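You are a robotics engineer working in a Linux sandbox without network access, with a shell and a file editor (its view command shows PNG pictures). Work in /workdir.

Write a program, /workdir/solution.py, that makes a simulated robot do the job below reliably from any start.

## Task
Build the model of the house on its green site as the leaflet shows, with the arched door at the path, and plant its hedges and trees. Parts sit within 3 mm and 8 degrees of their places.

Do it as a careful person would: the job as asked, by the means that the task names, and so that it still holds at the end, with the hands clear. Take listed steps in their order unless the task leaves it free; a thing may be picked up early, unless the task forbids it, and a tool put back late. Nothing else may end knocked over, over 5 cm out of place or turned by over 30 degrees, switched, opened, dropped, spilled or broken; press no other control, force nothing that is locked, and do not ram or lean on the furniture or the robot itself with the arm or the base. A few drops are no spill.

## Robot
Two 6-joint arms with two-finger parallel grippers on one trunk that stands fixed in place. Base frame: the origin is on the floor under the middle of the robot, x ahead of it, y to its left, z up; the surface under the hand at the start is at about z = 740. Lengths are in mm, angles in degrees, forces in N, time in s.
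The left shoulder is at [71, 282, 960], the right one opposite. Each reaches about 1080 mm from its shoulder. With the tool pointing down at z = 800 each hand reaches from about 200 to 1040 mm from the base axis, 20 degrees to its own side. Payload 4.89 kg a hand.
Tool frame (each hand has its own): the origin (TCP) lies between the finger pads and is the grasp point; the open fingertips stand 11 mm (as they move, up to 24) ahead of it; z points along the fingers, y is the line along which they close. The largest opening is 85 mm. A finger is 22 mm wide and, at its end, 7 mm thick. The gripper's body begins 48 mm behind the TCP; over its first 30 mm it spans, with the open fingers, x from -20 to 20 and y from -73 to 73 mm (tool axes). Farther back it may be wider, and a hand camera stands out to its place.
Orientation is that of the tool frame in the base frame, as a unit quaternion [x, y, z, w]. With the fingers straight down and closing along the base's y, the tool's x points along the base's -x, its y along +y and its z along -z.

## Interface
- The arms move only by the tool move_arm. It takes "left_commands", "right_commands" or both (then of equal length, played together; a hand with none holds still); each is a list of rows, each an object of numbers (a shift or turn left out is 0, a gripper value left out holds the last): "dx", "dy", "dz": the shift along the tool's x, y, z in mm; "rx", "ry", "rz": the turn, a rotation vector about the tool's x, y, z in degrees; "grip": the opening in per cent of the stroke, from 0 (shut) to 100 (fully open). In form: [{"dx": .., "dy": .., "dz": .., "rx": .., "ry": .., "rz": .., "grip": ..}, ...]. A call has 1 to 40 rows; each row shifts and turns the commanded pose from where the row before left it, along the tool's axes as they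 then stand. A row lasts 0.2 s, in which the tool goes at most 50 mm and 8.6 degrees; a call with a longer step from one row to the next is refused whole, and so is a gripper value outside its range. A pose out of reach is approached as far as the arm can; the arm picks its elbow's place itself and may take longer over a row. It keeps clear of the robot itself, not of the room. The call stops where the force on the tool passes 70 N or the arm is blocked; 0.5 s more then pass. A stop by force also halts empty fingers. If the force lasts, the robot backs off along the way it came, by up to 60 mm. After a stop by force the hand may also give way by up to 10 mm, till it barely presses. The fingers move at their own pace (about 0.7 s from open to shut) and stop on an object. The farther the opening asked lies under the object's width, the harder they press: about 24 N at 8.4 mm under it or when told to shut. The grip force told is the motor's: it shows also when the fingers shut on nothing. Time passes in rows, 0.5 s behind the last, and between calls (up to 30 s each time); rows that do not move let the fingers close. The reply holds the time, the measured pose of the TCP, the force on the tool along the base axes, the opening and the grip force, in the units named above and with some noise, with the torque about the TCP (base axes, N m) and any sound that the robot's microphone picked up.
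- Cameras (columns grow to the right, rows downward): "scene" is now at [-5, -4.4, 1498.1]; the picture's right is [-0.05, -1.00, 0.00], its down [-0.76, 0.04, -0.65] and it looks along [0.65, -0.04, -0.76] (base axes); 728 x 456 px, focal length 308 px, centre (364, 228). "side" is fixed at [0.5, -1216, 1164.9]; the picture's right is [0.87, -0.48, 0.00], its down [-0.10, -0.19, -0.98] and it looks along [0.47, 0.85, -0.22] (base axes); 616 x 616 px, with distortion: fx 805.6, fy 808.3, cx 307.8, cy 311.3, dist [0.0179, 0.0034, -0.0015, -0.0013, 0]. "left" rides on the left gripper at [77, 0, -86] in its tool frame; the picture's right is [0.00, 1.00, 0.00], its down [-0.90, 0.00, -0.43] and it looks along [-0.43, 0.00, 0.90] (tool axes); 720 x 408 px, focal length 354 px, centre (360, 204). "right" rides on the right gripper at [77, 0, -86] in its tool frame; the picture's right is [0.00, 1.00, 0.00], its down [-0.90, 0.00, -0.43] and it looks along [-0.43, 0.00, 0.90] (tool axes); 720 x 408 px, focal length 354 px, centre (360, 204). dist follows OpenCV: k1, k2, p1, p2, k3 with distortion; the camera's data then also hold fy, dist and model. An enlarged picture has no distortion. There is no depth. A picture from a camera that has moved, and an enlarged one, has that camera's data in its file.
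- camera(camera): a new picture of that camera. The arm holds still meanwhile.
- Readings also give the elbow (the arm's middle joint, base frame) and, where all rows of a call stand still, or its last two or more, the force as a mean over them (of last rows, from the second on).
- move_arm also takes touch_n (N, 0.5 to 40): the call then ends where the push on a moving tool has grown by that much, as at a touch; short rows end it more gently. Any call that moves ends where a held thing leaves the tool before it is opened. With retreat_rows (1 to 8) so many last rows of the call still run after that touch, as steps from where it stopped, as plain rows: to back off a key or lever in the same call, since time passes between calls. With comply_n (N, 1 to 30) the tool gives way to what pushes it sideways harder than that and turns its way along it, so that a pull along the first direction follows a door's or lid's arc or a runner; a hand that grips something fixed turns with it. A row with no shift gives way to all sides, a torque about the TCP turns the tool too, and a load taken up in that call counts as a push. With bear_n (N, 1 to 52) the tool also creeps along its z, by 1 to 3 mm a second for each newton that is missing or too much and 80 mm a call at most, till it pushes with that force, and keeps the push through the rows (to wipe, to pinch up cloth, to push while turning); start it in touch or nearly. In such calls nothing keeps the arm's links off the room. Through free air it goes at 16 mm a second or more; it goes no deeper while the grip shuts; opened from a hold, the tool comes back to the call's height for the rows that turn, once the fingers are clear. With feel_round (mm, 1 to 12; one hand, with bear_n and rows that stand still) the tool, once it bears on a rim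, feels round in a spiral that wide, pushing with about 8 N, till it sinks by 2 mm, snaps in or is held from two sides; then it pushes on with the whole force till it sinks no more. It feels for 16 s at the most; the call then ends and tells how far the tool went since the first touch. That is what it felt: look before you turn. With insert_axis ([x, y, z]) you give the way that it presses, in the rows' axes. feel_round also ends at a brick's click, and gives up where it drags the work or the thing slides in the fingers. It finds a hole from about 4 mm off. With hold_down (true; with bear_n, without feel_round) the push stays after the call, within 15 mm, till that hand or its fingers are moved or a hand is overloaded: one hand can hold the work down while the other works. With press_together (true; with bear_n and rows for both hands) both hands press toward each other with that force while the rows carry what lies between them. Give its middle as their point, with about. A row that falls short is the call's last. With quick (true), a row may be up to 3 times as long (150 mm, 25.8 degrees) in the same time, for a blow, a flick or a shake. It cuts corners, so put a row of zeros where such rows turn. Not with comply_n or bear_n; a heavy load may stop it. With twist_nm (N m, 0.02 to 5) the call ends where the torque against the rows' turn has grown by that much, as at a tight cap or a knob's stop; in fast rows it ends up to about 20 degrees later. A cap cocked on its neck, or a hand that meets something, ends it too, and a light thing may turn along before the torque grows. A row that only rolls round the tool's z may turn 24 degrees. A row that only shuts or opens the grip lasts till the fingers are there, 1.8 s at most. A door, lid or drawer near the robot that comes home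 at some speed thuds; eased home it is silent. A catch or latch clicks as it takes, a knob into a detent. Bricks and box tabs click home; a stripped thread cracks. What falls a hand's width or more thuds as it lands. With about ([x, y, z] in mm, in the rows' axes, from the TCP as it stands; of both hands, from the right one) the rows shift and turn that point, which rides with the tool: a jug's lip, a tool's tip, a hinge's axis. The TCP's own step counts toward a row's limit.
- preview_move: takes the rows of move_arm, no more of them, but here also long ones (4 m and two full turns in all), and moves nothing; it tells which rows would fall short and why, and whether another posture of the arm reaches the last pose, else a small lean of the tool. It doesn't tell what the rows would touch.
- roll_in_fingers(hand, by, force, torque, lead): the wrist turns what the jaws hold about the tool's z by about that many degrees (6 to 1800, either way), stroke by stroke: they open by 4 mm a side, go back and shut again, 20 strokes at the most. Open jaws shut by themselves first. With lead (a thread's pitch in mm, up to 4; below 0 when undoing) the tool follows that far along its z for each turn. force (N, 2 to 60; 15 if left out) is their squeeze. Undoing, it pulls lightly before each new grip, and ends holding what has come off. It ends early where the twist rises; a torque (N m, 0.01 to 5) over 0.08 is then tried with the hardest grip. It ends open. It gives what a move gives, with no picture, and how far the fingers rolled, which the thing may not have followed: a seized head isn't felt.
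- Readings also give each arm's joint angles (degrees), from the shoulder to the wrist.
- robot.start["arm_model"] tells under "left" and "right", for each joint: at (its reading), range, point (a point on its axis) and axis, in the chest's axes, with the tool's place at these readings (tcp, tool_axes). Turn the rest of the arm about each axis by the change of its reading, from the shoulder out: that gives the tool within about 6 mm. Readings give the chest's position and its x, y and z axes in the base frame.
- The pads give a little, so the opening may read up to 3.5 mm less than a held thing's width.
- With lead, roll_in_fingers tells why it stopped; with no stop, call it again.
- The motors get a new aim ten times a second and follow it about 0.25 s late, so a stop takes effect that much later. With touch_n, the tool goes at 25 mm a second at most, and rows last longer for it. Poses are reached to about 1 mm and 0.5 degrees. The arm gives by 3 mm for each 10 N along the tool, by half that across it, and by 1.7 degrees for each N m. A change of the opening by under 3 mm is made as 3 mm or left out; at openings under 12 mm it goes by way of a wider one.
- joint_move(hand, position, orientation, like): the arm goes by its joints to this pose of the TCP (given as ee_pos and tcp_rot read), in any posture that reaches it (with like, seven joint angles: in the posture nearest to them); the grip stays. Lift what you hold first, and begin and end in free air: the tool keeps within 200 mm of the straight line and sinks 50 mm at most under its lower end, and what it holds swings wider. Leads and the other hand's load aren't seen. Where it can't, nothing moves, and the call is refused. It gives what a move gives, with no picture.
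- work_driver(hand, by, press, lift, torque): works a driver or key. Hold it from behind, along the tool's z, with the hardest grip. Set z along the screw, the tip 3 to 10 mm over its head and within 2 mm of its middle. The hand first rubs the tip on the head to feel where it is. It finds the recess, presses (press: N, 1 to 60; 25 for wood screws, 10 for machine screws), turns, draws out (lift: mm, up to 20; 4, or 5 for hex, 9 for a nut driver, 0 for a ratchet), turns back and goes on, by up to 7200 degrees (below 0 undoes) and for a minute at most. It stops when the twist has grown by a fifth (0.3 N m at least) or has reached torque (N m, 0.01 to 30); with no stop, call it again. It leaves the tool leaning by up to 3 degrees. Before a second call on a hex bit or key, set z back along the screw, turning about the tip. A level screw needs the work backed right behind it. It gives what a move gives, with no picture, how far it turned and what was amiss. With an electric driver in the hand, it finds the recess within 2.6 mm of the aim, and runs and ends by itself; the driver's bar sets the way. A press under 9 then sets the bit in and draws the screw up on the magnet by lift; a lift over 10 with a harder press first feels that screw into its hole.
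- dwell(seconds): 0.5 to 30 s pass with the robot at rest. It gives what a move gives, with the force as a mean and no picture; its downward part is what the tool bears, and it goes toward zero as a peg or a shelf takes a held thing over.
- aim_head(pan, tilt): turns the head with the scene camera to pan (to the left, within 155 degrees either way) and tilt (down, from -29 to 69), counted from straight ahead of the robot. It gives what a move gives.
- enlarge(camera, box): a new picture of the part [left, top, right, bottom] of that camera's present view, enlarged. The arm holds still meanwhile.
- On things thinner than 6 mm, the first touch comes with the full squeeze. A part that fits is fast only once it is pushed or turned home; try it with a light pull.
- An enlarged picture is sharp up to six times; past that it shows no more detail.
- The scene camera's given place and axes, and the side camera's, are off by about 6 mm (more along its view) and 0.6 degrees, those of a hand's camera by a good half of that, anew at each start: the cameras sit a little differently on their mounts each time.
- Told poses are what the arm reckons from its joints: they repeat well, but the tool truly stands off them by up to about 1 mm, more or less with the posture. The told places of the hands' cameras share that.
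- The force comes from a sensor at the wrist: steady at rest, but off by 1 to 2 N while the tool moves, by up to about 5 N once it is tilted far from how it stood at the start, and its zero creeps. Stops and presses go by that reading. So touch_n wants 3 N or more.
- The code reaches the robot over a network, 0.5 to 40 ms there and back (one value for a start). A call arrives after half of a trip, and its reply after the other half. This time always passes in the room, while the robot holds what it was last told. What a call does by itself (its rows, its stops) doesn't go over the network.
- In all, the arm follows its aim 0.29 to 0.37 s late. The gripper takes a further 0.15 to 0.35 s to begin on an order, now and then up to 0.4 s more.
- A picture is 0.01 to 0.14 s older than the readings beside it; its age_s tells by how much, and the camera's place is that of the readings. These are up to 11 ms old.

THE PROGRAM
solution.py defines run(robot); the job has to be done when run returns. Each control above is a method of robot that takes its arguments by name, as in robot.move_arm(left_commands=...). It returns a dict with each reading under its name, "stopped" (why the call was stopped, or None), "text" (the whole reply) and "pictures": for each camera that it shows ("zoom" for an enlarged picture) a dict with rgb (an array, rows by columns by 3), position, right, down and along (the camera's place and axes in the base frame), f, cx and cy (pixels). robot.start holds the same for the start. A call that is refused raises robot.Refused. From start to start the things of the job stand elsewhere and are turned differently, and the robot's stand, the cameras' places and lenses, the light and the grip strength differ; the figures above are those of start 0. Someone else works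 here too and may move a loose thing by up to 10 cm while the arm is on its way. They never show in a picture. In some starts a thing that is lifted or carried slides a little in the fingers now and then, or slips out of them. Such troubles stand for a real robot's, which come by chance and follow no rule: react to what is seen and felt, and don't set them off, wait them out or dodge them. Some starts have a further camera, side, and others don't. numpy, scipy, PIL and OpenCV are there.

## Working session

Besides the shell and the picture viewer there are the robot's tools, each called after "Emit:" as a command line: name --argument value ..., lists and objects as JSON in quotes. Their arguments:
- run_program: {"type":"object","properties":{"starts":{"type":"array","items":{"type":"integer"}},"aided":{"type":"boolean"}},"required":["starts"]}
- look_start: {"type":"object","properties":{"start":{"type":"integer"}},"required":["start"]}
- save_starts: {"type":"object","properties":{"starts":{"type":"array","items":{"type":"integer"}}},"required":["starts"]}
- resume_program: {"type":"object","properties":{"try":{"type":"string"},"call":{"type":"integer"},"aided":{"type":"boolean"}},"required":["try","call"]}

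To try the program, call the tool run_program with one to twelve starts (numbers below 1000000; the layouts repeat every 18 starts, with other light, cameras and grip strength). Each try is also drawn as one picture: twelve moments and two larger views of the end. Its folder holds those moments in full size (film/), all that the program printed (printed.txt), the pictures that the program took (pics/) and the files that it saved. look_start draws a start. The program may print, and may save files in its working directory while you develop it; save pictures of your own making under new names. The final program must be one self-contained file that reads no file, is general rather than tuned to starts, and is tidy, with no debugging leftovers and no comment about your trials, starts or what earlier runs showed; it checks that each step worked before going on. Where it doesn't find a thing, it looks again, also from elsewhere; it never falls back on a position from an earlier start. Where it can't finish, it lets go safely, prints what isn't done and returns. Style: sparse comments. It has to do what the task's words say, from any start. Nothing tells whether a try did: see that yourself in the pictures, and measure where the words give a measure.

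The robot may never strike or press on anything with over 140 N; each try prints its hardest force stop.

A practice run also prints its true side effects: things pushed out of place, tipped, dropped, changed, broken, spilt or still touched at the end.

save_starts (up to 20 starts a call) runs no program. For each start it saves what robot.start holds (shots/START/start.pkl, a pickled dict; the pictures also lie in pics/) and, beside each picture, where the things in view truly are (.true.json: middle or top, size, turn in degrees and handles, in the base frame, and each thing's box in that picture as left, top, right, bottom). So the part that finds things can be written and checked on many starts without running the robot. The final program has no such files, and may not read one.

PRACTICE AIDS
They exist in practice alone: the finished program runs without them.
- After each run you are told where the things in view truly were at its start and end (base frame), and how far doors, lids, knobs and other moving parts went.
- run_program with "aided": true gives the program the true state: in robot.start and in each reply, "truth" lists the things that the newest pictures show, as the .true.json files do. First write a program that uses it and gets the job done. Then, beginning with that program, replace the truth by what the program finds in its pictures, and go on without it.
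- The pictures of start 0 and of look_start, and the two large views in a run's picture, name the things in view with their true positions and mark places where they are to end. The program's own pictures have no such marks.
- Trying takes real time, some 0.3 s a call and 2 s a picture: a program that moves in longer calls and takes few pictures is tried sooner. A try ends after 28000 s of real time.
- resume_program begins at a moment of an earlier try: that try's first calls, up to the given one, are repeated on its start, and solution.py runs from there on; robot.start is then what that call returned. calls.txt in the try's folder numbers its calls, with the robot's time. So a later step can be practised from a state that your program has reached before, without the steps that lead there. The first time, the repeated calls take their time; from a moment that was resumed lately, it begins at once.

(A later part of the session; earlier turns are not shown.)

View /workdir/v/a.jpg

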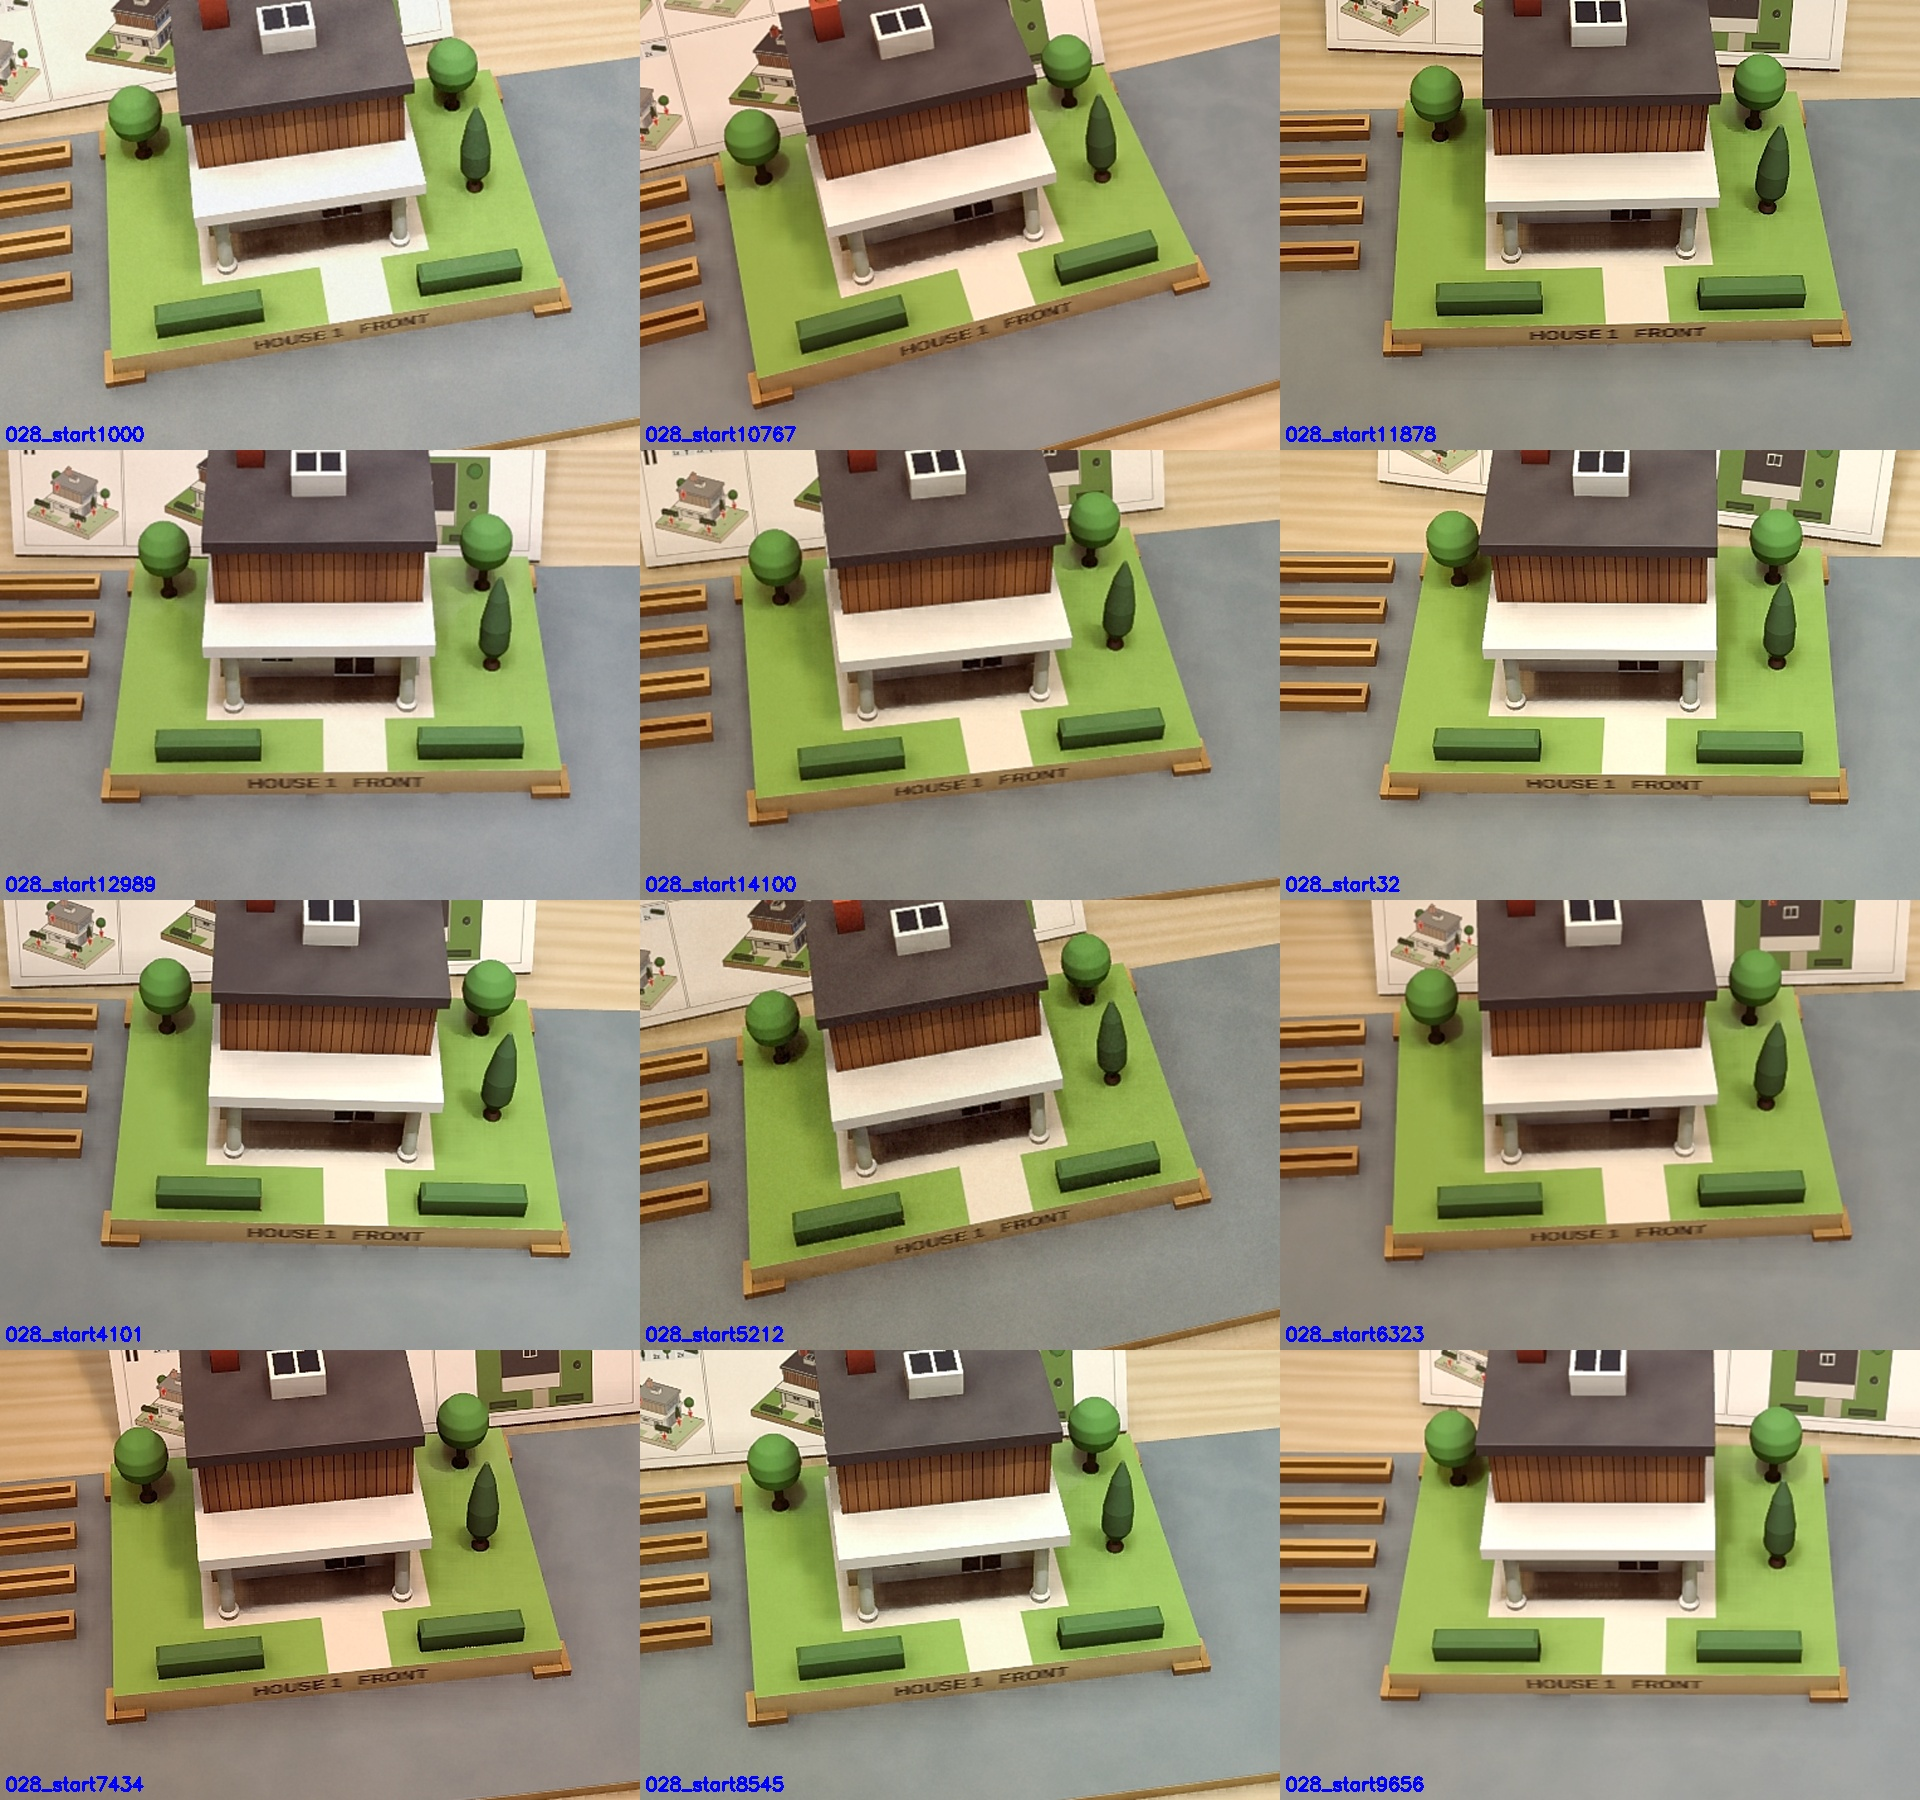

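```bash
cd /workdir && cat end.py lg.sh build.sh && ls runs | grep 028 && ls runs/028_start11878 | head -20
```

```text
import sys,glob,cv2,numpy as np
ims=[]
for a in sys.argv[1:]:
  for run in sorted(glob.glob(f'runs/{a}*')):
    fs=sorted(glob.glob(run+'/pics/*.png'),key=lambda f:int(f.split('/')[-1].split('_')[0]))
    im=cv2.imread(fs[-2]); im=(255*(im/255.)**0.75).astype(np.uint8); h,w=im.shape[:2]
    im=cv2.resize(im[:int(h*.78),int(w*.15):int(w*.85)],(640,450),interpolation=cv2.INTER_CUBIC); cv2.putText(im,run[5:],(5,440),0,0.6,(255,0,0),2); ims.append(im)
while len(ims)%3: ims.append(ims[0]*0)
cv2.imwrite('v/a.jpg',np.vstack([np.hstack(ims[i:i+3]) for i in range(0,len(ims),3)]))
#!/bin/bash
# lg.sh run from to
awk -v a=${2:-0} -v b=${3:-99999} '{n=substr($1,2)+0; if ($1 !~ /^\[[0-9]+\]$/) n=p; p=n; if (n>=a && n<=b) print}' $(ls -d runs/$1* | head -1)/log.txt | sed 's/  */ /g; s/\[ /[/g; s/ \]/]/g' | cut -c1-${W:-150}
#!/bin/bash
# build.sh: debug build; build.sh final: the plain program
cd /workdir; cat src/[a-z]_*.py snap.py > lib.py
if [ "$1" = final ]; then cat src/[a-z]_*.py > solution.py; else cat lib.py x_debug.py > solution.py; fi
python3 -m py_compile solution.py
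028_start1000
028_start10767
028_start11878
028_start12989
028_start14100
028_start32
028_start4101
028_start5212
028_start6323
028_start7434
028_start8545
028_start9656
calls.txt
film
film.png
log.txt
o
pics
printed.txt
replies.pkl
solution.py
```

```bash
cd /workdir && for s in 11878 12989 1000 4101; do echo == $s; W=170 ./lg.sh 028_start$s | grep -E "DONE|TROUBLE|HUNT|WAY OUT|relay|STRAIGHT|askew|stopped" | cut -c1-150; done
```

```text
== 11878
[72] DONE 0 [0.4 0.3]
[99] DONE 1 [0.3 0.2]
[130] DONE 2 [0.4 0.3]
[161] DONE 3 [0.3 0.2]
[196] DONE 4 [1.3 1.5]
[231] DONE 5 [0.5 0.5]
[258] DONE 6 [0.2 0.2]
[285] DONE 7 [0.5 0.1]
[290] askew 0 0.4
[290] askew 2 0.2
[290] askew 3 0.3
[290] askew 4 0.4
[290] askew 5 0.7
[316] DONE 8 [0.5 0.1]
[348] DONE 9 [0.6 0.2]
[379] DONE 10 [0.2 0.2]
[414] DONE 11 [1.1 0.3]
[487] DONE 12 [1.3 1.1]
[492] askew 9 0.2
[492] askew 10 0.2
[492] askew 11 0.7
[492] askew 12 0.5
[518] DONE 13 [0.5 0.]
[546] DONE 14 [1. 0.7]
[574] DONE 15 [0.5 0.4]
[579] TROUBLE it is not where it was
[588] HUNT 22s round tree missing 0 (array([-81.8, -353.4, -6.6]), 76, '')
[617] DONE 16 [0.6 0.3]
[619] TROUBLE stopped on the way
[650] DONE 17 [0.6 0.3]
[682] DONE 18 [0.4 0.9]
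[714] DONE 19 [0.3 0.7]
== 12989
[68] DONE 0 [0.5 0.4]
[91] HUNT 133s staircase missing 1
[99] HUNT 103s staircase missing 1
[107] HUNT 145s staircase missing 1
[114] HUNT 138s staircase missing 0 (array([-261.2, 412.8, 0.9]), 16, array([-1. , 0.2, 0.8, 17.]))
[140] DONE 1 [0.3 0.2]
[171] DONE 2 [0.3 0.3]
[202] DONE 3 [0.4 0.2]
[237] DONE 4 [1.7 2.]
[272] DONE 5 [1. 0.5]
[299] DONE 6 [0.3 0.1]
[326] DONE 7 [0.3 0.2]
[331] askew 0 0.0
[331] askew 2 0.2
[331] askew 3 0.2
[331] askew 4 0.5
[331] askew 5 0.2
[361] DONE 8 [0.3 0.1]
[393] DONE 9 [0.6 0.3]
[424] DONE 10 [0.6 0.3]
[459] DONE 11 [1. 0.5]
[494] DONE 12 [0.6 0.6]
[499] askew 9 0.5
[499] askew 10 0.4
[499] askew 11 0.6
[499] askew 12 0.5
[525] DONE 13 [0.6 0.2]
[553] DONE 14 [0.7 1.4]
[581] DONE 15 [0.1 0.4]
[581] relay 0s left 14.3 [0. 0. 46.] w39 stance 0.0 t45 o55 [-120. 252.5 52.5]
[586] relay 0s left 14.3 [0. 0. 46.] w39 stance 0.0 t45 o55 [-120. 252.5 52.5]
[592] relay 0s left 14.3 [0. 0. 46.] w39 stance 0.0 t45 o55 [-120. 252.5 52.5]
[625] DONE 16 [0.9 0.2]
[653] DONE 17 [1.1 0.4]
[685] DONE 18 [0.2 0.6]
[717] DONE 19 [0.3 0.5]
== 1000
[53] TROUBLE it slipped out of the fingers
[64] HUNT 11s partition missing 0 (array([-32.4, 37.5, 2.8]), 90, array([-0.2, 0.8, -0.8, 90.]))
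[67] relay 0s left 15.0 [11.4 -0. 31.5] w6 stance 0.0 t45 o22 [-130.5 -228.9 71.]
[71] relay 0s left 15.0 [11.4 -0. 31.5] w6 stance 0.0 t45 o22 [-130.5 -228.9 71.]
[77] relay 0s left 15.0 [11.4 -0. 31.5] w6 stance 0.0 t45 o22 [-130.5 -228.9 71.]
[114] DONE 0 [0.6 0.5]
[141] DONE 1 [0.1 0.2]
[172] DONE 2 [0.4 0.4]
[203] DONE 3 [0.6 0.3]
[238] DONE 4 [0.9 1.7]
[250] TROUBLE it slipped out of the fingers
[261] HUNT 55s short white wall missing 0 (array([29.8, 217. , 21.9]), 0, array([-1.1, 0.3, -0.6, 0.]))
[298] DONE 5 [0.8 0.4]
[325] DONE 6 [0.4 0.2]
[352] DONE 7 [0.4 0.2]
[357] askew 0 0.3
[357] askew 2 0.0
[357] askew 3 0.2
[357] askew 4 1.9
[357] askew 5 0.6
[383] DONE 8 [0.6 0.3]
[415] DONE 9 [0.3 0.4]
[446] DONE 10 [0.5 0.1]
[485] DONE 11 [0.9 1.7]
[520] DONE 12 [0.3 1.5]
[525] askew 9 0.1
[525] askew 10 0.1
[525] askew 11 0.8
[525] askew 12 0.5
[551] DONE 13 [0.4 0.2]
[579] DONE 14 [0.8 0.2]
[607] DONE 15 [0.4 0.4]
[618] TROUBLE it slipped out of the fingers
[628] HUNT 20s round tree missing 0 (array([36.5, -423.8, -2.3]), 96, '')
[645] TROUBLE it sits badly in the fingers
[660] HUNT 29s round tree missing 0 (array([-128.6, 203.1, -7.2]), 77, '')
[689] DONE 16 [0.6 0.4]
[717] DONE 17 [0.3 0.8]
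[748] DONE 18 [0.4 0.4]
[779] DONE 19 [0.2 0.2]
== 4101
[72] DONE 0 [0.4 0.4]
[99] DONE 1 [0.3 0.5]
[111] TROUBLE it slipped out of the fingers
[122] HUNT 68s stone wall missing 1
[129] TROUBLE it is not where it was
[139] HUNT 53s stone wall missing 0 (array([19.4, 242.6, 13.9]), 7, array([1.3, 0.7, -1.1, 4.]))
[172] DONE 2 [0.4 0.5]
[203] DONE 3 [0.3 0.2]
[238] DONE 4 [1. 1.6]
[287] DONE 5 [0.7 0.2]
[314] DONE 6 [0.3 0.3]
[341] DONE 7 [0.4 0.3]
[346] askew 0 0.2
[346] askew 2 0.3
[346] askew 3 5.6
[346] askew 4 2.0
[346] askew 5 0.4
[355] STRAIGHTEN 3
[360] askew 0 0.6
[360] askew 2 0.2
[360] askew 3 0.2
[360] askew 4 2.0
[360] askew 5 1.0
[386] DONE 8 [0.4 0.2]
[418] DONE 9 [0.7 0.4]
[449] DONE 10 [0.2 0.4]
[484] DONE 11 [0.6 0.5]
[519] DONE 12 [1.2 1.3]
[524] askew 9 0.2
[524] askew 10 0.4
[524] askew 11 2.1
[524] askew 12 0.7
[550] DONE 13 [0.6 0.2]
[578] DONE 14 [1. 1.3]
[606] DONE 15 [0.5 0.4]
[652] DONE 16 [0.4 0.4]
[679] DONE 17 [0.6 0.8]
[711] DONE 18 [0.2 0.9]
[743] DONE 19 [0.3 0.5]
```

```bash
cd /workdir && cat src/g_build.py
```

```text
# ---------------------------------------------------------------- building

class Builder(Bench):
    def __init__(self, robot):
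        super().__init__(robot)
        self.placed = {}  # leaflet step: part
        self.tried = []  # the arms and holds that were used in vain on the present step

    def done(self, number):
        return self.placed.get(number) in self.parts

    def support(self, kind):
        return next((self.placed[n] for n, step in enumerate(LEAFLET) if step[0] is kind and n in self.placed), self.site)

    def place(self, number, ideal=False):
        """Where the part of a step goes: on its support as that stands, or as that should stand."""
        kind, under, (x, y, z, yaw) = LEAFLET[number]
        base = self.support(under).T
        if under and ideal:
            base = self.place([step[0] for step in LEAFLET].index(under), True)
        return base @ shift(x, y, z - kind.depth) @ turn(Z, yaw)

    def slots(self, kind):
        numbers = [n for n, step in enumerate(LEAFLET) if step[0] is kind and all(self.done(m) for m in range(min(n, 14)))]
        return super().slots(kind) + [self.place(n) for n in numbers]

    def covered(self, part):
        built = self.placed.values()
        over = [other for other in self.parts if other is not part and (other in built or other.kind in (CANOPY, ROOF))]
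        return part in built and clearance(part.shape, shift(0, 0, 14) @ part.T, over, 0) < -1.5

    def blind(self, arm, part, hold, width, T):
        """How many of the three cameras would not see the foot of the part, held with the tool at T."""
        body = Body(part.shape, T @ inv(hold))
        covers, foot = self.things(part) + [Body(gripper(width, 3.0), T)], apply(body.T, [Z * 8])
        eyes = [self.head.view.eye, apply(self.other(arm).home, CAMERA[:3, 3])]
        own = hidden(foot, apply(T, CAMERA[:3, 3]), covers + [body], 9)[0]
        return int(own) + sum(int(hidden(foot, eye, covers)[0]) for eye in eyes)

    def source(self, part, T):
        def stale(arm, hold, width, T):
            return 2 * sum(arm is other and max(gap(hold, old)) < 20 for other, old in self.tried) ** 2
        return Spot(part.kind, T, self.things(part), (10, 16, 24), stale)

    def target(self, part, goal):
        def unseen(arm, hold, width, T):
            return 2 * max(0, self.blind(arm, part, hold, width, shift(0, 0, 35) @ T) - 1) ** 2
        return Spot(part.kind, goal, self.things(part), (8,), unseen)

    def pass_on(self, giver, hold, width, part, offers, spare=5.5):
        points = [self.at(x, y, z) for z in range(30, 230, 20) for x in (-120, -40, -180) for y in (230, -250, 0, 330, -350)]
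        return relay(giver, hold, width, offers, part.kind, np.array(points), self.things(part), spare)

    def plan(self, part, goal):
        """How to take the part up: in a grip that suits the goal or else one from which the other hand can take it."""
        start, end = self.source(part, part.T), self.target(part, goal)
        if plan := direct_plan(self.arms, start, end):
            return plan
        offers = {arm: end.plans(self.other(arm), -X) for arm in self.arms}
        plans = [plan for arm in self.arms for plan in start.plans(arm, 3 * arm.aim[:3, 0])]
        plans.sort(key=lambda plan: plan.cost + min([offer.cost for offer in offers[plan.arm]] + [100]))
        relayed = (plan for plan in plans if self.pass_on(plan.arm, plan.grip.T, plan.grip.width, part, offers[plan.arm]))
        return next(itertools.chain(relayed, plans), None)

    def touch_for(self, part, move):
        """An arm and its tool pose, with the shut fingers on top of the part, from which it can follow a move."""
        bodies, shut = self.things(part), gripper(0)
        arms = sorted(self.arms, key=lambda arm: strain(arm, part.T))
        for offset in sorted(corners(range(-30, 31, 6), range(-30, 31, 6), (0,)), key=np.linalg.norm):
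            points = part.middle + offset + np.arange(60, -20, -0.5)[:, None] * Z
            under = hidden(points, points[0] + Z * 1e5, [part], 0)
            for yaw in range(0, 360, 30) if under.any() else ():
                T = backed(shift(points[under.argmax()]) @ turn(Z, yaw) @ DOWN, tip(0))
                poses = [shift(move * s + Z * z) @ T for s in (0, 0.33, 0.67, 1) for z in (0, 30)]
                if all(clearance(shut, P, bodies, 2) >= 2 for P in poses):
                    if arm := next((arm for arm in arms if all(arm.reaches(P, bodies) for P in poses[::7])), None):
                        return arm, T

    def way_out(self, part):
        """The best level move that takes a hemmed-in part to where it can be gripped."""
        bodies, raised, options = self.things(part), shift(0, 0, 3) @ part.T, []
        least = clearance(part.shape, raised, bodies, 1) - 0.6
        for yaw in range(0, 360, 30):
            way = apply(turn(Z, yaw), X)
            for far in range(6, 127, 6):
                if clearance(part.shape, shift(way * far) @ raised, bodies, 1) < least or not self.on_table(part.middle + way[None] * (far + 100)):
                    break
                if far in (18, 30, 48, 78, 126):
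                    T = shift(way * far) @ part.T
                    costs = [plan.cost for arm in self.arms for plan in self.source(part, T).plans(arm, 0 * X, 1)]
                    options.append((min(costs + [120 - far / 2]) + far / 3 + 30 * topples(part.shape, T, bodies), way * far))
        return [move for _, move in sorted(options, key=lambda option: option[0])]

    def pull_free(self, part):
        """Draws a part that cannot be gripped where it lies to a better place, under the shut fingertips."""
        for move in self.way_out(part)[:6]:
            if found := self.touch_for(part, move):
                arm, T = found
                self.park(self.other(arm))
                arm.grip(0)
                self.travel(arm, backed(T, 25))
                if arm.feel(backed(T, -6), 4, 3):
                    arm.send([arm.aim] * 3 + line(arm.aim, shift(move) @ arm.aim, 3) + [shift(move) @ arm.aim] * 2, bear_n=7)
                    arm.aim, part.T = arm.pose, shift(move) @ part.T
                arm.send(line(arm.aim, backed(arm.aim, 30), 5))
                break
        self.lose(part)
        raise Trouble('there is no room to grip it')

    def approach(self, plan):
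        arm, above = plan.arm, backed(plan.stance.T)
        wide = 85 if clearance(gripper(85), above, self.things(), 6) >= 6 else plan.stance.opening
        if abs(arm.width - wide) > 3:
            arm.grip(wide)
        self.travel(arm, above)

    def grasp(self, plan, part):
        """Closes in on the part from the stand-off; close to the ground, the fingers feel for that first."""
        arm, (_, T, opening) = plan.arm, plan.stance
        arm.grip(opening)
        self.travel(arm, backed(T))
        ground = [self.site, self.tray, self.table]
        sink = next((d for d in np.arange(0, 3.6, 0.25) if clearance(gripper(opening), backed(T, -d), ground, 0.1) < 0.1), None)
        if sink is not None:
            touched = arm.feel(backed(T, -sink - 3), 5, 3)
            T, short = (backed(arm.pose, sink), (inv(T) @ arm.pose)[2, 3] < sink - 3.5) if touched else (T, False)
        else:
            touched = arm.feel(T, 6)
            T, short = (backed(arm.pose, 1), gap(arm.pose, T)[0] > 4) if touched else (T, False)
        if not short:
            arm.send(line(arm.aim, T, 4), 1)
            arm.grip(0)
        if short or not -5 < arm.width - plan.grip.width < 2.5:
            arm.grip(opening)
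            arm.send(line(arm.aim, backed(plan.stance.T), 8), 1)
            raise Trouble('the fingers met something' if short else 'the grip missed')
        arm.load, arm.hold, part.T = part, plan.grip.T, arm.pose @ inv(plan.grip.T)

    def pick(self, part, goal):
        """Takes the part up, once a look from close by bears out where it lies."""
        arm = None
        for _ in range(6):
            plan = self.plan(part, goal) or self.pull_free(part)
            if plan.arm is arm and not moved and max(gap(arm.aim, backed(plan.stance.T))) < 20:
                self.tried.append((arm, plan.grip.T))
                self.grasp(plan, part)
                arm.send(line(arm.aim, shift(0, 0, 35) @ arm.aim, 5), 1)
                return arm
            arm, before = plan.arm, part.T
            self.park(self.other(arm))
            self.approach(plan)
            self.inspect(part, arm)
            moved = max(part.kind.miss(before, part.T)) > 20
        raise Trouble('it does not keep still')

    def hand_over(self, giver, goal):
        """Lets the other hand take the part in a grip that suits the goal."""
        part, taker, width = giver.load, self.other(giver), round(giver.width)
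        offers = self.target(part, goal).plans(taker, -X)
        for _ in range(3):
            plan = self.pass_on(giver, giver.hold, width, part, offers) or self.pass_on(giver, giver.hold, width, part, offers, 3.5)
            if not plan:
                raise Trouble('it sits badly in the fingers')
            shown = plan.stance.T @ inv(plan.grip.T)
            self.travel(giver, shown @ giver.hold)
            self.check_load(giver, self.site)
            if max(gap(part.T, shown)) < 5:
                break
        self.approach(plan._replace(stance=plan.stance._replace(T=part.T @ plan.grip.T)))
        self.check_load(giver, self.site)
        self.grasp(plan._replace(stance=plan.stance._replace(T=part.T @ plan.grip.T)), part)
        self.release(giver, min(85, width + 12))
        self.park(giver)
        return taker

    def put_down(self, arm):
        """Lays the held part on a free spot and lets go."""
        part, bodies, width = arm.load, self.things(arm.load), round(arm.width)
        turns = [align(part.T[:3, :3] @ rest, -Z) @ placed(part.T, (0, 0, 0)) for rest in part.kind.rests]
        turns = [R for R in turns if tilt(R @ arm.hold) < 50] + [placed(part.T, (0, 0, 0))]
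        points = [self.at(x, y, BOARD) for x in range(-190, 60, 30) for y in range(-360, 420, 30)]
        for R, point in itertools.product(turns, sorted(points, key=lambda p: np.linalg.norm(p - part.middle))):
            hull = apply(R, part.shape.hull)
            T = placed(R, point - np.r_[hull[:, :2].mean(0), hull[:, 2].min() - 2])
            if clearance(part.shape, T, [body for body in bodies if body is not self.tray], 12) >= 12 and clearance(part.shape, T, bodies, 1) >= 1:
                if room(T @ arm.hold, width, min(85, width + 16), bodies) > 1 and arm.reaches(backed(T @ arm.hold), bodies):
                    self.travel(arm, shift(0, 0, 30) @ T @ arm.hold)
                    break
        arm.feel(shift(0, 0, self.at(0, 0, TABLE)[2] - arm.aim[2, 3]) @ arm.aim, 4, 3)
        self.release(arm, min(85, width + 16))
        self.lose(part)

    def headroom(self, part, goal, support):
        """How high over its place the part is clear of everything."""
        bodies = [body for body in self.things(part) if body is not support]
        tight = [z for z in range(120) if clearance(part.shape, shift(0, 0, z) @ goal, bodies, 2.5) < 2.5]
        return max(tight + [part.kind.depth])

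    def ease_in(self, arm, goal, headroom):
        """Sets a square foot in corner first, so that the rim of its socket lines it up."""
        kind, bodies = arm.load.kind, self.things(arm.load)
        length, width = kind.foot
        between_walls = headroom > 30
        pitch = 2 if between_walls else np.degrees(np.arcsin(8 / length))
        roll = np.degrees(np.arctan(1.3 / width))
        if between_walls:
            stages = [(-4, -0.3, -2.2, pitch, roll), (1.6, -0.3, -2.2, pitch, roll), (2.2, -0.3, 1.3, pitch, roll),
                      (3.5, 0, 0.9, pitch, 0), (5.5, 0, 0.25, 0, 0)]
        else:
            stages = [(-4, -3, -2.2, pitch, roll), (1.6, -3, -2.2, pitch, roll), (2.2, -3, 1.3, pitch, roll),
                      (4.8, -3, 0.9, pitch, 0), (4.8, 1.3, 0.25, pitch, 0), (5.5, 0.9, 0.25, 0, 0)]

        def merit(choice):
            poses = [goal @ corner_first(kind, *choice, *stage) for stage in stages]
            hand = min(clearance(gripper(round(arm.width) + 2), T @ arm.hold, bodies, 4) for T in poses[1:5])
            outward = (apply(goal, Y * choice[1]) - goal[:3, 3]) @ unit(goal[:3, 3] - self.site.T[:3, 3])
            return 10 * all(arm.reaches(T @ arm.hold) for T in poses) + hand + outward + choice[0] * arm.hold[0, 3] / 50
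        end, side = max(itertools.product((-1, 1), repeat=2), key=merit)
        poses = [corner_first(kind, end, side, *stage) for stage in stages]
        if between_walls:
            top = headroom - 2 - kind.depth
            entry = [(-5, -2.5, 4), (3, -2.5, 4), (3, 1.5, 4), (9, 1.3, 0), (16, 0, 0)]
            poses[:0] = [shift(0, 0, top) @ corner_first(kind, end, side, deep, along, 0, lean, 0) for deep, along, lean in entry]
        for pose in poses:
            T = goal @ pose @ arm.hold
            if not arm.send(line(arm.aim, T, 4, 1.5) + [T], touch_n=14):
                return False
        return True

    def drop_in(self, arm, goal):
        """Lowers a chamfered foot into its hole, trying round about where it stands on the rim."""
        depth = arm.load.kind.depth
        ring = [r * np.array([np.cos(t), np.sin(t), 0]) for r, n in ((0, 1), (1.7, 4)) for t in np.arange(n) * 2 * np.pi / n]
        for offset in ring:
            T = shift(offset) @ goal @ arm.hold
            over = shift(0, 0, depth + 3) @ T
            if offset.any():
                arm.send(line(arm.aim, shift(0, 0, 4) @ arm.aim, 4))
            if arm.send(line(arm.aim, over, 5, 2) + [over] * 2, touch_n=10):
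                arm.feel(shift(0, 0, 1) @ T, 7, 2)
            if arm.pose[2, 3] - T[2, 3] < depth - 3:
                return True
        return False

    def hover(self, arm, place, support):
        """Holds the part, freshly measured, over its place; gives the arm that has it by then, and its stance there."""
        part, facing_way, shown = arm.load, -X, False
        for _ in range(8):
            stance = self.target(part, place()).stance(arm, arm.hold, round(arm.width), 45, facing_way)
            if not stance:
                arm, facing_way, shown = self.hand_over(arm, place()), -X, False
                continue
            over = shift(0, 0, self.headroom(part, place(), support) + LEEWAY) @ stance.T
            if not shown and not part.kind.order:
                raised = (shift(0, 0, z) @ over for z in range(0, 130, 25))
                T = min(raised, key=lambda T: max(1, self.blind(arm, part, arm.hold, round(arm.width), T)) + 3 * (not arm.reaches(T)))
            else:
                T = over
            self.travel(arm, T)
            before, facing_way, shown = part.T, 10 * arm.aim[:3, 0], True
            self.check_load(arm, support)
            if max(gap(T, over)) < 1 and max(part.kind.miss(part.T, before)) < 5:
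                return arm, stance
        raise Trouble('it does not keep still in the fingers')

    def deliver(self, arm, place, support, ideal):
        """Sets the held part in at a place and lets go once it is seen to be home."""
        part, kind = arm.load, arm.load.kind
        for _ in range(4):
            arm, stance = self.hover(arm, place, support)
            headroom = self.headroom(part, place(), support)
            goal, final = (kind.nearest(T, part.T) for T in (place(), ideal))
            if self.ease_in(arm, goal, headroom) if kind.foot else self.drop_in(arm, goal):
                arm.feel(shift(0, 0, -1.5) @ placed(final, np.r_[final[:2, 3], goal[2, 3]]) @ arm.hold, 8, 1.5)
                self.measure_load(arm, support, [goal], 0.8)
                foot = part.shape.hull[part.shape.hull[:, 2] == 0]
                if apply(inv(place()) @ part.T, foot)[:, 2].max() < 2.2:
                    arm.send([shift(0, 0, 1.5) @ arm.aim], 1)  # takes the push off, lest the opening fingers drag the part
                    self.release(arm, stance.opening)
                    return arm
            arm.send(line(arm.aim, shift(0, 0, headroom + LEEWAY) @ arm.aim, 5))
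        raise Trouble('it does not go in')

    def release(self, arm, opening):
        arm.grip(opening)
        arm.load = None
        arm.send(line(arm.aim, backed(arm.aim), 8), 1)

    def askew(self, number, views):
        """By how many degrees a wall leans in its groove."""
        part = self.placed[number]
        place = part.kind.nearest(self.place(number), part.T)
        poses = [place @ turn(X, lean) for lean in (0, -6, 6)]
        self.measure(part, poses, place, (1, 0.5, 0.5, 4, 1, 1), self.support(LEAFLET[number][1]), views)
        return abs(angle(part.T[:3, 1], Z) - 90)

    def straighten(self, number):
        part = self.placed[number]
        plan = direct_plan(self.arms, self.source(part, part.T), self.target(part, self.place(number)))
        if not plan:
            raise Trouble('a leaning wall is out of reach')
        self.approach(plan)
        self.grasp(plan, part)
        upright = part.kind.nearest(self.place(number), part.T) @ plan.arm.hold
        plan.arm.send(line(plan.arm.aim, upright, 2, 1.5), 2, touch_n=14)
        self.release(plan.arm, plan.grip.width + 8)

    def true_up(self, number, cover):
        """Stands up the walls under a floor or roof that were pushed aslant as their neighbours went in."""
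        walls = [n for n, step in enumerate(LEAFLET[:number]) if step[0].foot and step[1] is LEAFLET[number][1]]
        for tolerance in (3.5, 3.5, 4.5, 5.5):
            for arm in self.arms:
                self.park(arm)
            views = self.views_of(self.place(number)[:3, 3] - 25 * Z, 320)
            lean, worst = max((self.askew(n, views), n) for n in walls)
            if lean < tolerance:
                return
            if self.covered(self.placed[worst]):
                self.put_down(self.pick(cover, self.place(number)))
                break
            self.straighten(worst)
        raise Trouble('a wall under it leans')

    def loose_parts(self, kind):
        return [part for part in self.parts if part.kind is kind and part not in self.placed.values()]

    def find(self, kind):
        """Makes sure that a loose part of the kind is known, looking ever more widely."""
        if not self.loose_parts(kind):
            self.survey(True)
        for x, y in itertools.product((-150, 60), (0, 240, -240, 480, -480)):
            if not self.loose_parts(kind):
                self.hunt(kind, self.at(x, y, 0))
        if not self.loose_parts(kind):
            raise Unseen('it is not to be seen')

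    def seated(self, number, part, arm=None):
        """Measures a part that stands about at its place; tells whether it sits right."""
        kind, under, _ = LEAFLET[number]
        views, poses = self.views_of(part.middle, 300, arm), [kind.nearest(self.place(number), part.T), part.T]
        if self.measure(part, poses, part.T, (1.5, 1.5, 1, 2, 2, 2), self.support(under), views).edges < SURE - 0.05:
            self.lose(part)
            raise Trouble('it is not seen at its place')
        far, turned = kind.miss(part.T, self.place(number, True))
        return far < 2.5 and turned < 6

    def carry_out(self, number):
        kind, under, _ = LEAFLET[number]
        support, ideal = self.support(under), self.place(number, True)
        self.find(kind)
        part = min(self.loose_parts(kind), key=lambda part: np.linalg.norm(part.middle - ideal[:3, 3]))
        if max(kind.miss(part.T, ideal)) > 8 or not self.seated(number, part):
            if kind in (CANOPY, ROOF):
                self.true_up(number, part)
            arm = self.deliver(self.pick(part, ideal), lambda: self.place(number), support, ideal)
            if not self.seated(number, part, arm):
                raise Trouble('it does not sit right')
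        part.T = kind.nearest(part.T, ideal)
        self.placed[number], self.tried = part, []

    def free(self, arm):
        """Lays down what the hand holds and lifts it clear."""
        if arm.load:
            self.put_down(arm)
        if gap(arm.aim, arm.home)[0] > 5 and arm.aim[2, 3] < self.at(0, 0, 160)[2]:
            arm.feel(shift(0, 0, 50) @ arm.aim, 20, 5)

    def recover(self):
        """Frees the hands and finds out where things are now."""
        for arm in self.arms:
            self.free(arm)
        self.follow_up()
        self.survey(False)
        self.follow_up()

    def follow_up(self):
        """Looks for each lost part near where it was last known to be."""
        while self.lost:
            part = self.lost.pop()
            if self.missing(part.kind):
                self.hunt(part.kind, part.middle)
            if self.missing(part.kind):
                self.mistakes.append(part)

    def assemble(self):
        tries, upset = Counter(), False
        while todo := [number for number in range(len(LEAFLET)) if not self.done(number)]:
            try:
                if upset:
                    self.recover()
                    upset = False
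                    continue
                self.carry_out(todo[0])
                if len(todo) == 1:
                    self.recover()
            except Trouble as trouble:
                print(f'{LEAFLET[todo[0]][0].name}: {trouble}')
                if isinstance(trouble, Dropped):
                    self.lose(trouble.part)
                tries[todo[0]], upset = tries[todo[0]] + trouble.weight, True
                if tries[todo[0]] > 8:
                    raise


def run(robot):
    builder = Builder(robot)
    try:
        builder.calibrate()
        builder.survey(True)
        builder.assemble()
    except (Trouble, robot.Refused) as trouble:
        print('Stopped:', trouble)
        for arm in builder.arms:
            with suppress(Trouble, robot.Refused):
                builder.free(arm)
                builder.park(arm)
    left = [step[0].name for number, step in enumerate(LEAFLET) if not builder.done(number)]
    print('Not in place: ' + ', '.join(left) if left else 'The house is built and planted.')
```

```bash
cd /workdir && W=170 ./lg.sh 028_start12989 0 120 | cut -c1-170 | head -90
```

```text
[1] send l 15 miss [-0.2 -0.6 -0.4] [0. 0. 0.] F [-0.2 -0.9 0.6] T [13 -4 -1] w 85.1 
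[2] send r 18 miss [0.3 0.6 -0.8] [0. 0. 0.] F [0. 0. -0.4] T [-1 2 0] w 85.1 
[7] send l 19 miss [0.1 0.1 -0.1] [-0.1 0.3 -0.] F [-0.6 -1.1 0.7] T [15 -6 0] w 85.1 
[9] send l 12 miss [-0.5 -0.1 -0.5] [-0.1 -0.2 0.2] F [0. -0.6 -0.2] T [8 4 2] w 85.1 
[11] send l 14 miss [-0.6 0.5 -0.] [0. 0.2 -0.3] F [-1. -0.9 -0.1] T [14 -14 0] w 85.1 
[13] send l 20 miss [-0.7 -0.9 1.] [0.2 -0.1 -0.2] F [-0.1 -1.8 0.5] T [30 3 7] w 85.1 
[14] send r 19 miss [-0.1 0.5 0.1] [0.1 -0. 0.] F [-0.7 0.7 -0.8] T [-11 -13 -4] w 85.1 
[16] send r 12 miss [0. -0.7 0.7] [-0.1 0.1 -0.1] F [0.6 0.3 -1.6] T [0 -1 -1] w 85.1 
[18] send r 14 miss [-0.4 0.7 -0.5] [-0.1 -0.2 -0.] F [-0.7 0.1 -0.8] T [-2 -8 -1] w 85.1 
[20] send r 20 miss [1.1 -1.2 -0.4] [0.1 -0.1 -0.2] F [-2.6 1.5 -1.9] T [-7 -34 -26] w 85.1 
[25] CAL 8s [799.46, 0.56, 773.93, 0.01, -0.01, 0.05] easel [112.5 37.9 -24.2 0.1 0.3 -1.1] [-1.6 2.6 6.2 -0.1 0.3 0.3] [-2.2 0.2 -5.3 -0.1 0.2 -0.2] [1.8 0.1 6.9 0.2 0. 
[29] send l 13 miss [1.2 -0.7 -0.1] [0.2 -0.3 0.1] F [-0.8 -0.7 0.7] T [9 -12 -1] w 85.1 
[31] send l 9 miss [-0.1 0.6 -0.9] [0. 0.2 0.1] F [-0.9 -0.8 0.6] T [13 -17 -1] w 85.1 
[33] send l 13 miss [-0.3 0.2 -0.5] [-0.1 -0.1 0.3] F [-0.4 -0.6 0.6] T [16 1 6] w 85.1 
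[34] send r 13 miss [-2.1 0.4 0.2] [0.2 -0.1 0.1] F [-0.5 0.3 -0.6] T [-6 -7 0] w 85.1 
[36] send r 9 miss [0.8 -0.1 0.7] [-0.3 0.3 0.1] F [-0.9 1.2 -0.4] T [-20 -13 2] w 85.1 
[38] send r 13 miss [0.1 -0. 0.4] [0.2 0. 0.] F [-2.3 1.2 -2.2] T [0 -32 -22] w 85.1 
[38] SURVEY 174s missing ['staircase']
[38] canopy floor [3.1 -272. 3.2] tilt 0 [-0.2 0.5 0.1 0.]
[38] roof [-184.8 -269. -5.6] tilt 0 [-0.1 0.4 0.3 0.]
[38] hedge [-237.5 111.4 -9.5] tilt 2 [-0.2 0.7 0.4 0.]
[38] hedge [-228.7 -111.1 -10.1] tilt 1 [8.9 -221.7 -0.2 0.]
[38] chimney [-132.3 326.4 0.2] tilt 2 [-0.2 0.9 0.2 0.]
[38] round tree [38.9 -421.7 -2.1] tilt 97 
[38] STEP 0 partition
[38] plan 1s left 6.9 [0. 0. 31.] w6 stance 0.1 t0 o16
[39] send l 8 miss [-0.1 -0.3 -0.6] [-0.1 -0. -0.3] F [-0.6 -0.4 0.] T [5 -8 -1] w 85.1 
[42] inspect 1s [-108.8 383.7 -19.1 -0.1 0. -90.1] [-0.7 0.2 -0.1 0.]
[42] plan 0s left 6.5 [0. 0. 31.] w6 stance -0.3 t0 o16
[43] grip 16 15.8 [-0.8 -0.4 0.2] 
[44] send l 3 miss [-0.2 -0.3 0.2] [0.1 0. 0.2] F [-1.1 -0.4 -0.1] T [4 -16 0] w 15.8 
[45] send l 16 6 miss [0.1 -0.2 -0.6] [0.1 0. 0.2] F [-1. -0.7 0.3] T [10 -14 0] w 15.8 
[46] send l 1 miss [0.2 -0.2 -0.4] [0.1 0. 0.2] F [-1. -0.8 0.2] T [11 -15 0] w 15.8 
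[47] grip 0 5.9 [-0.3 -0.4 0.2] 
[48] send l 8 miss [0. -0.1 -0.9] [-0.2 0. -0.3] F [-0.7 -0.7 -0.1] T [10 -10 -3] w 5.9 
[49] send l 23 miss [-1.1 -0.6 0.7] [-0.1 -0.1 -0.2] F [-0.4 -0.2 0.6] T [3 -5 0] w 5.9 
[52] measure 0.97/0.80 3 [-0.9 -17.4 26.2 0.2 0.2 0.3] [-0.4 1. 0.1 0.]
[52] in hand [-0.3 1. -0.5 -0.3 0.3 -0.5] 
[53] send l 11 14 miss [-0.1 -0.2 -0.2] [-0. -0.1 -0.1] F [0.1 -0.5 0.2] T [4 5 0] w 5.9 
[54] send l 3 14 miss [0.2 -0.2 0.3] [-0. -0.1 0.] F [-0.3 -0.1 0.6] T [-3 -1 0] w 5.9 
[55] send l 2 14 miss [0.1 0.6 0.3] [0.2 -0. -0.2] F [-0.3 2.3 1.2] T [11 1 -7] w 5.9 
[56] send l 10 14 miss [-0.4 0.7 0.3] [0.2 -0.1 0.2] F [-0.3 0.6 0.8] T [34 -6 0] w 5.9 
[57] send l 3 14 miss [1. 0.2 0.7] [0.1 -0.3 0.1] F [2.4 -0.6 0.4] T [22 -7 0] w 5.9 
[58] send l 7 14 miss [0.8 0.4 0.8] [0.2 -0.2 0.2] F [1.5 -0.4 2.4] T [15 -13 2] w 5.9 
[59] send l 3 8 miss [-0.1 -0. 1.4] [0.2 -0.1 0.2] F [-0.5 -0.7 4.2] T [20 -10 1] w 5.9 
[62] measure 0.96/0.81 3 [-0.3 -18.3 -8.6 -0.3 0.2 -0.] [-0.8 0.4 -0.7 0.]
[62] in hand [0.1 -0. 0.5 0.4 0.2 0.3] 
[63] send l 1 miss [-0.1 -0. -0.1] [0. -0.1 0.2] F [-0.3 -0.9 1.] T [17 -10 0] w 5.9 
[64] grip 14 13.9 [-0.6 -1.2 1.1] 
[65] send l 8 miss [0.2 -0.3 -0.] [0. -0.1 0.2] F [-0.7 -1.2 0.2] T [18 -9 -2] w 13.9 
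[68] measure 0.95/0.89 3 [-0.3 -18.4 -8.4 -0.4 0. -0.1] [-0.8 0.3 -0.4 0.]
[68] DONE 0 [0.5 0.4]
[68] STEP 1 staircase
[69] send l 14 miss [0.4 -0.7 0.8] [0.1 -0. -0.2] F [-0.8 -1.3 0.2] T [23 -8 11] w 13.9 
[70] grip 85 85.1 [-0.8 -1.6 0.] 
[74] send l 13 miss [0.8 -0.3 0.2] [0. 0.1 0.2] F [-0.4 -0.5 0.1] T [7 -5 0] w 85.1 
[76] send l 9 miss [0.5 0. -0.2] [-0.1 0. 0.2] F [-0.3 -0.3 0.4] T [5 -9 -2] w 85.1 
[78] send l 13 miss [1. -0.2 -0.3] [-0.1 0.1 -0.] F [-0.3 -1.6 0.1] T [24 1 7] w 85.1 
[79] send r 13 miss [0.1 -0.1 0.1] [0.1 -0.2 -0.] F [0.3 0.4 0.] T [-8 3 2] w 85.1 
[81] send r 9 miss [-0.4 -0.6 0.] [0.1 -0.2 0.1] F [-0.5 1.1 -0.1] T [-18 -7 1] w 85.1 
[83] send r 13 miss [0.5 0.5 1.] [-0.2 0.1 -0.3] F [-2.4 1.5 -2.2] T [-3 -36 -22] w 85.1 
[83] SURVEY 70s missing ['staircase']
[87] send l 14 miss [-1.1 -0.1 -0.2] [-0.1 -0.1 -0.3] F [-0.1 -0.2 0.2] T [4 -4 0] w 85.1 
[89] send l 15 miss [-0.8 0.1 0.] [-0.2 -0.1 0.4] F [-0.4 -1.4 0.8] T [22 -7 0] w 85.1 
[91] send l 9 miss [0.8 -0.1 1.6] [0.3 0.1 -0.] F [-0.4 -0.7 1.1] T [21 2 6] w 85.1 
[91] HUNT 133s staircase missing 1
[95] send l 14 miss [-0.2 -0.5 0.1] [0.1 0.1 -0.1] F [-0.5 -0.6 0.4] T [11 -11 -3] w 85.1 
[97] send l 15 miss [-0.2 -0.4 0.5] [-0.1 -0.2 -0.1] F [-0.7 -1.6 -0.1] T [26 -10 3] w 85.1 
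[99] send l 6 miss [0.6 -0. -0.5] [0. 0.2 0.] F [-0.6 -1.6 0.3] T [26 -1 9] w 85.1 
[99] HUNT 103s staircase missing 1
[103] send r 14 miss [-0.1 -0. -0.7] [-0.2 -0. 0.] F [-1.1 0.9 0.6] T [-18 -18 5] w 85.1 
[105] send r 15 miss [-0.2 0.3 -0.3] [0.2 -0. 0.2] F [-0.3 1.7 0.1] T [-26 -5 -2] w 85.1 
[107] send r 6 miss [0.3 -0.6 0.5] [-0.1 0.1 -0.] F [-1.6 1.6 -1.8] T [-9 -25 -18] w 85.1 
[107] HUNT 145s staircase missing 1
[110] send l 14 miss [-0.3 0.2 -0.5] [0.1 -0.1 -0.] F [0.3 -1.2 0.7] T [20 -1 -5] w 85.1 
[112] send l 15 miss [-0.3 0.1 0.] [0. 0.3 0.1] F [-0.2 -1.6 0.6] T [27 -3 0] w 85.1 
[114] send l 8 miss [-0.1 -0.1 0.2] [-0.2 -0.1 0.1] F [-0.2 -1.1 -0.2] T [16 3 4] w 85.1 
[114] HUNT 138s staircase missing 0 (array([-261.2, 412.8, 0.9]), 16, array([-1. , 0.2, 0.8, 17.]))
[114] plan 1s left 7.1 [10. 0. 18.] w22 stance 1.6 t16 o32
[115] send l 14 miss [-0.2 0.2 0.] [0.1 -0.4 -0.2] F [0. -1. -0.2] T [12 4 2] w 85.1 
[118] inspect 1s [-252.9 413.1 -25.3 -0.7 -17.3 9.6] [-0.9 0.1 1. 17.]
[118] plan 0s left 6.5 [10. 0. 18.] w22 stance 1.0 t17 o32
[119] grip 32 32.0 [-0.4 -0.7 0.] 
[120] send l 3 miss [0.1 0.3 0.1] [-0.1 0.5 0.1] F [0. -0.7 -0.2] T [10 4 1] w 32.0 
```

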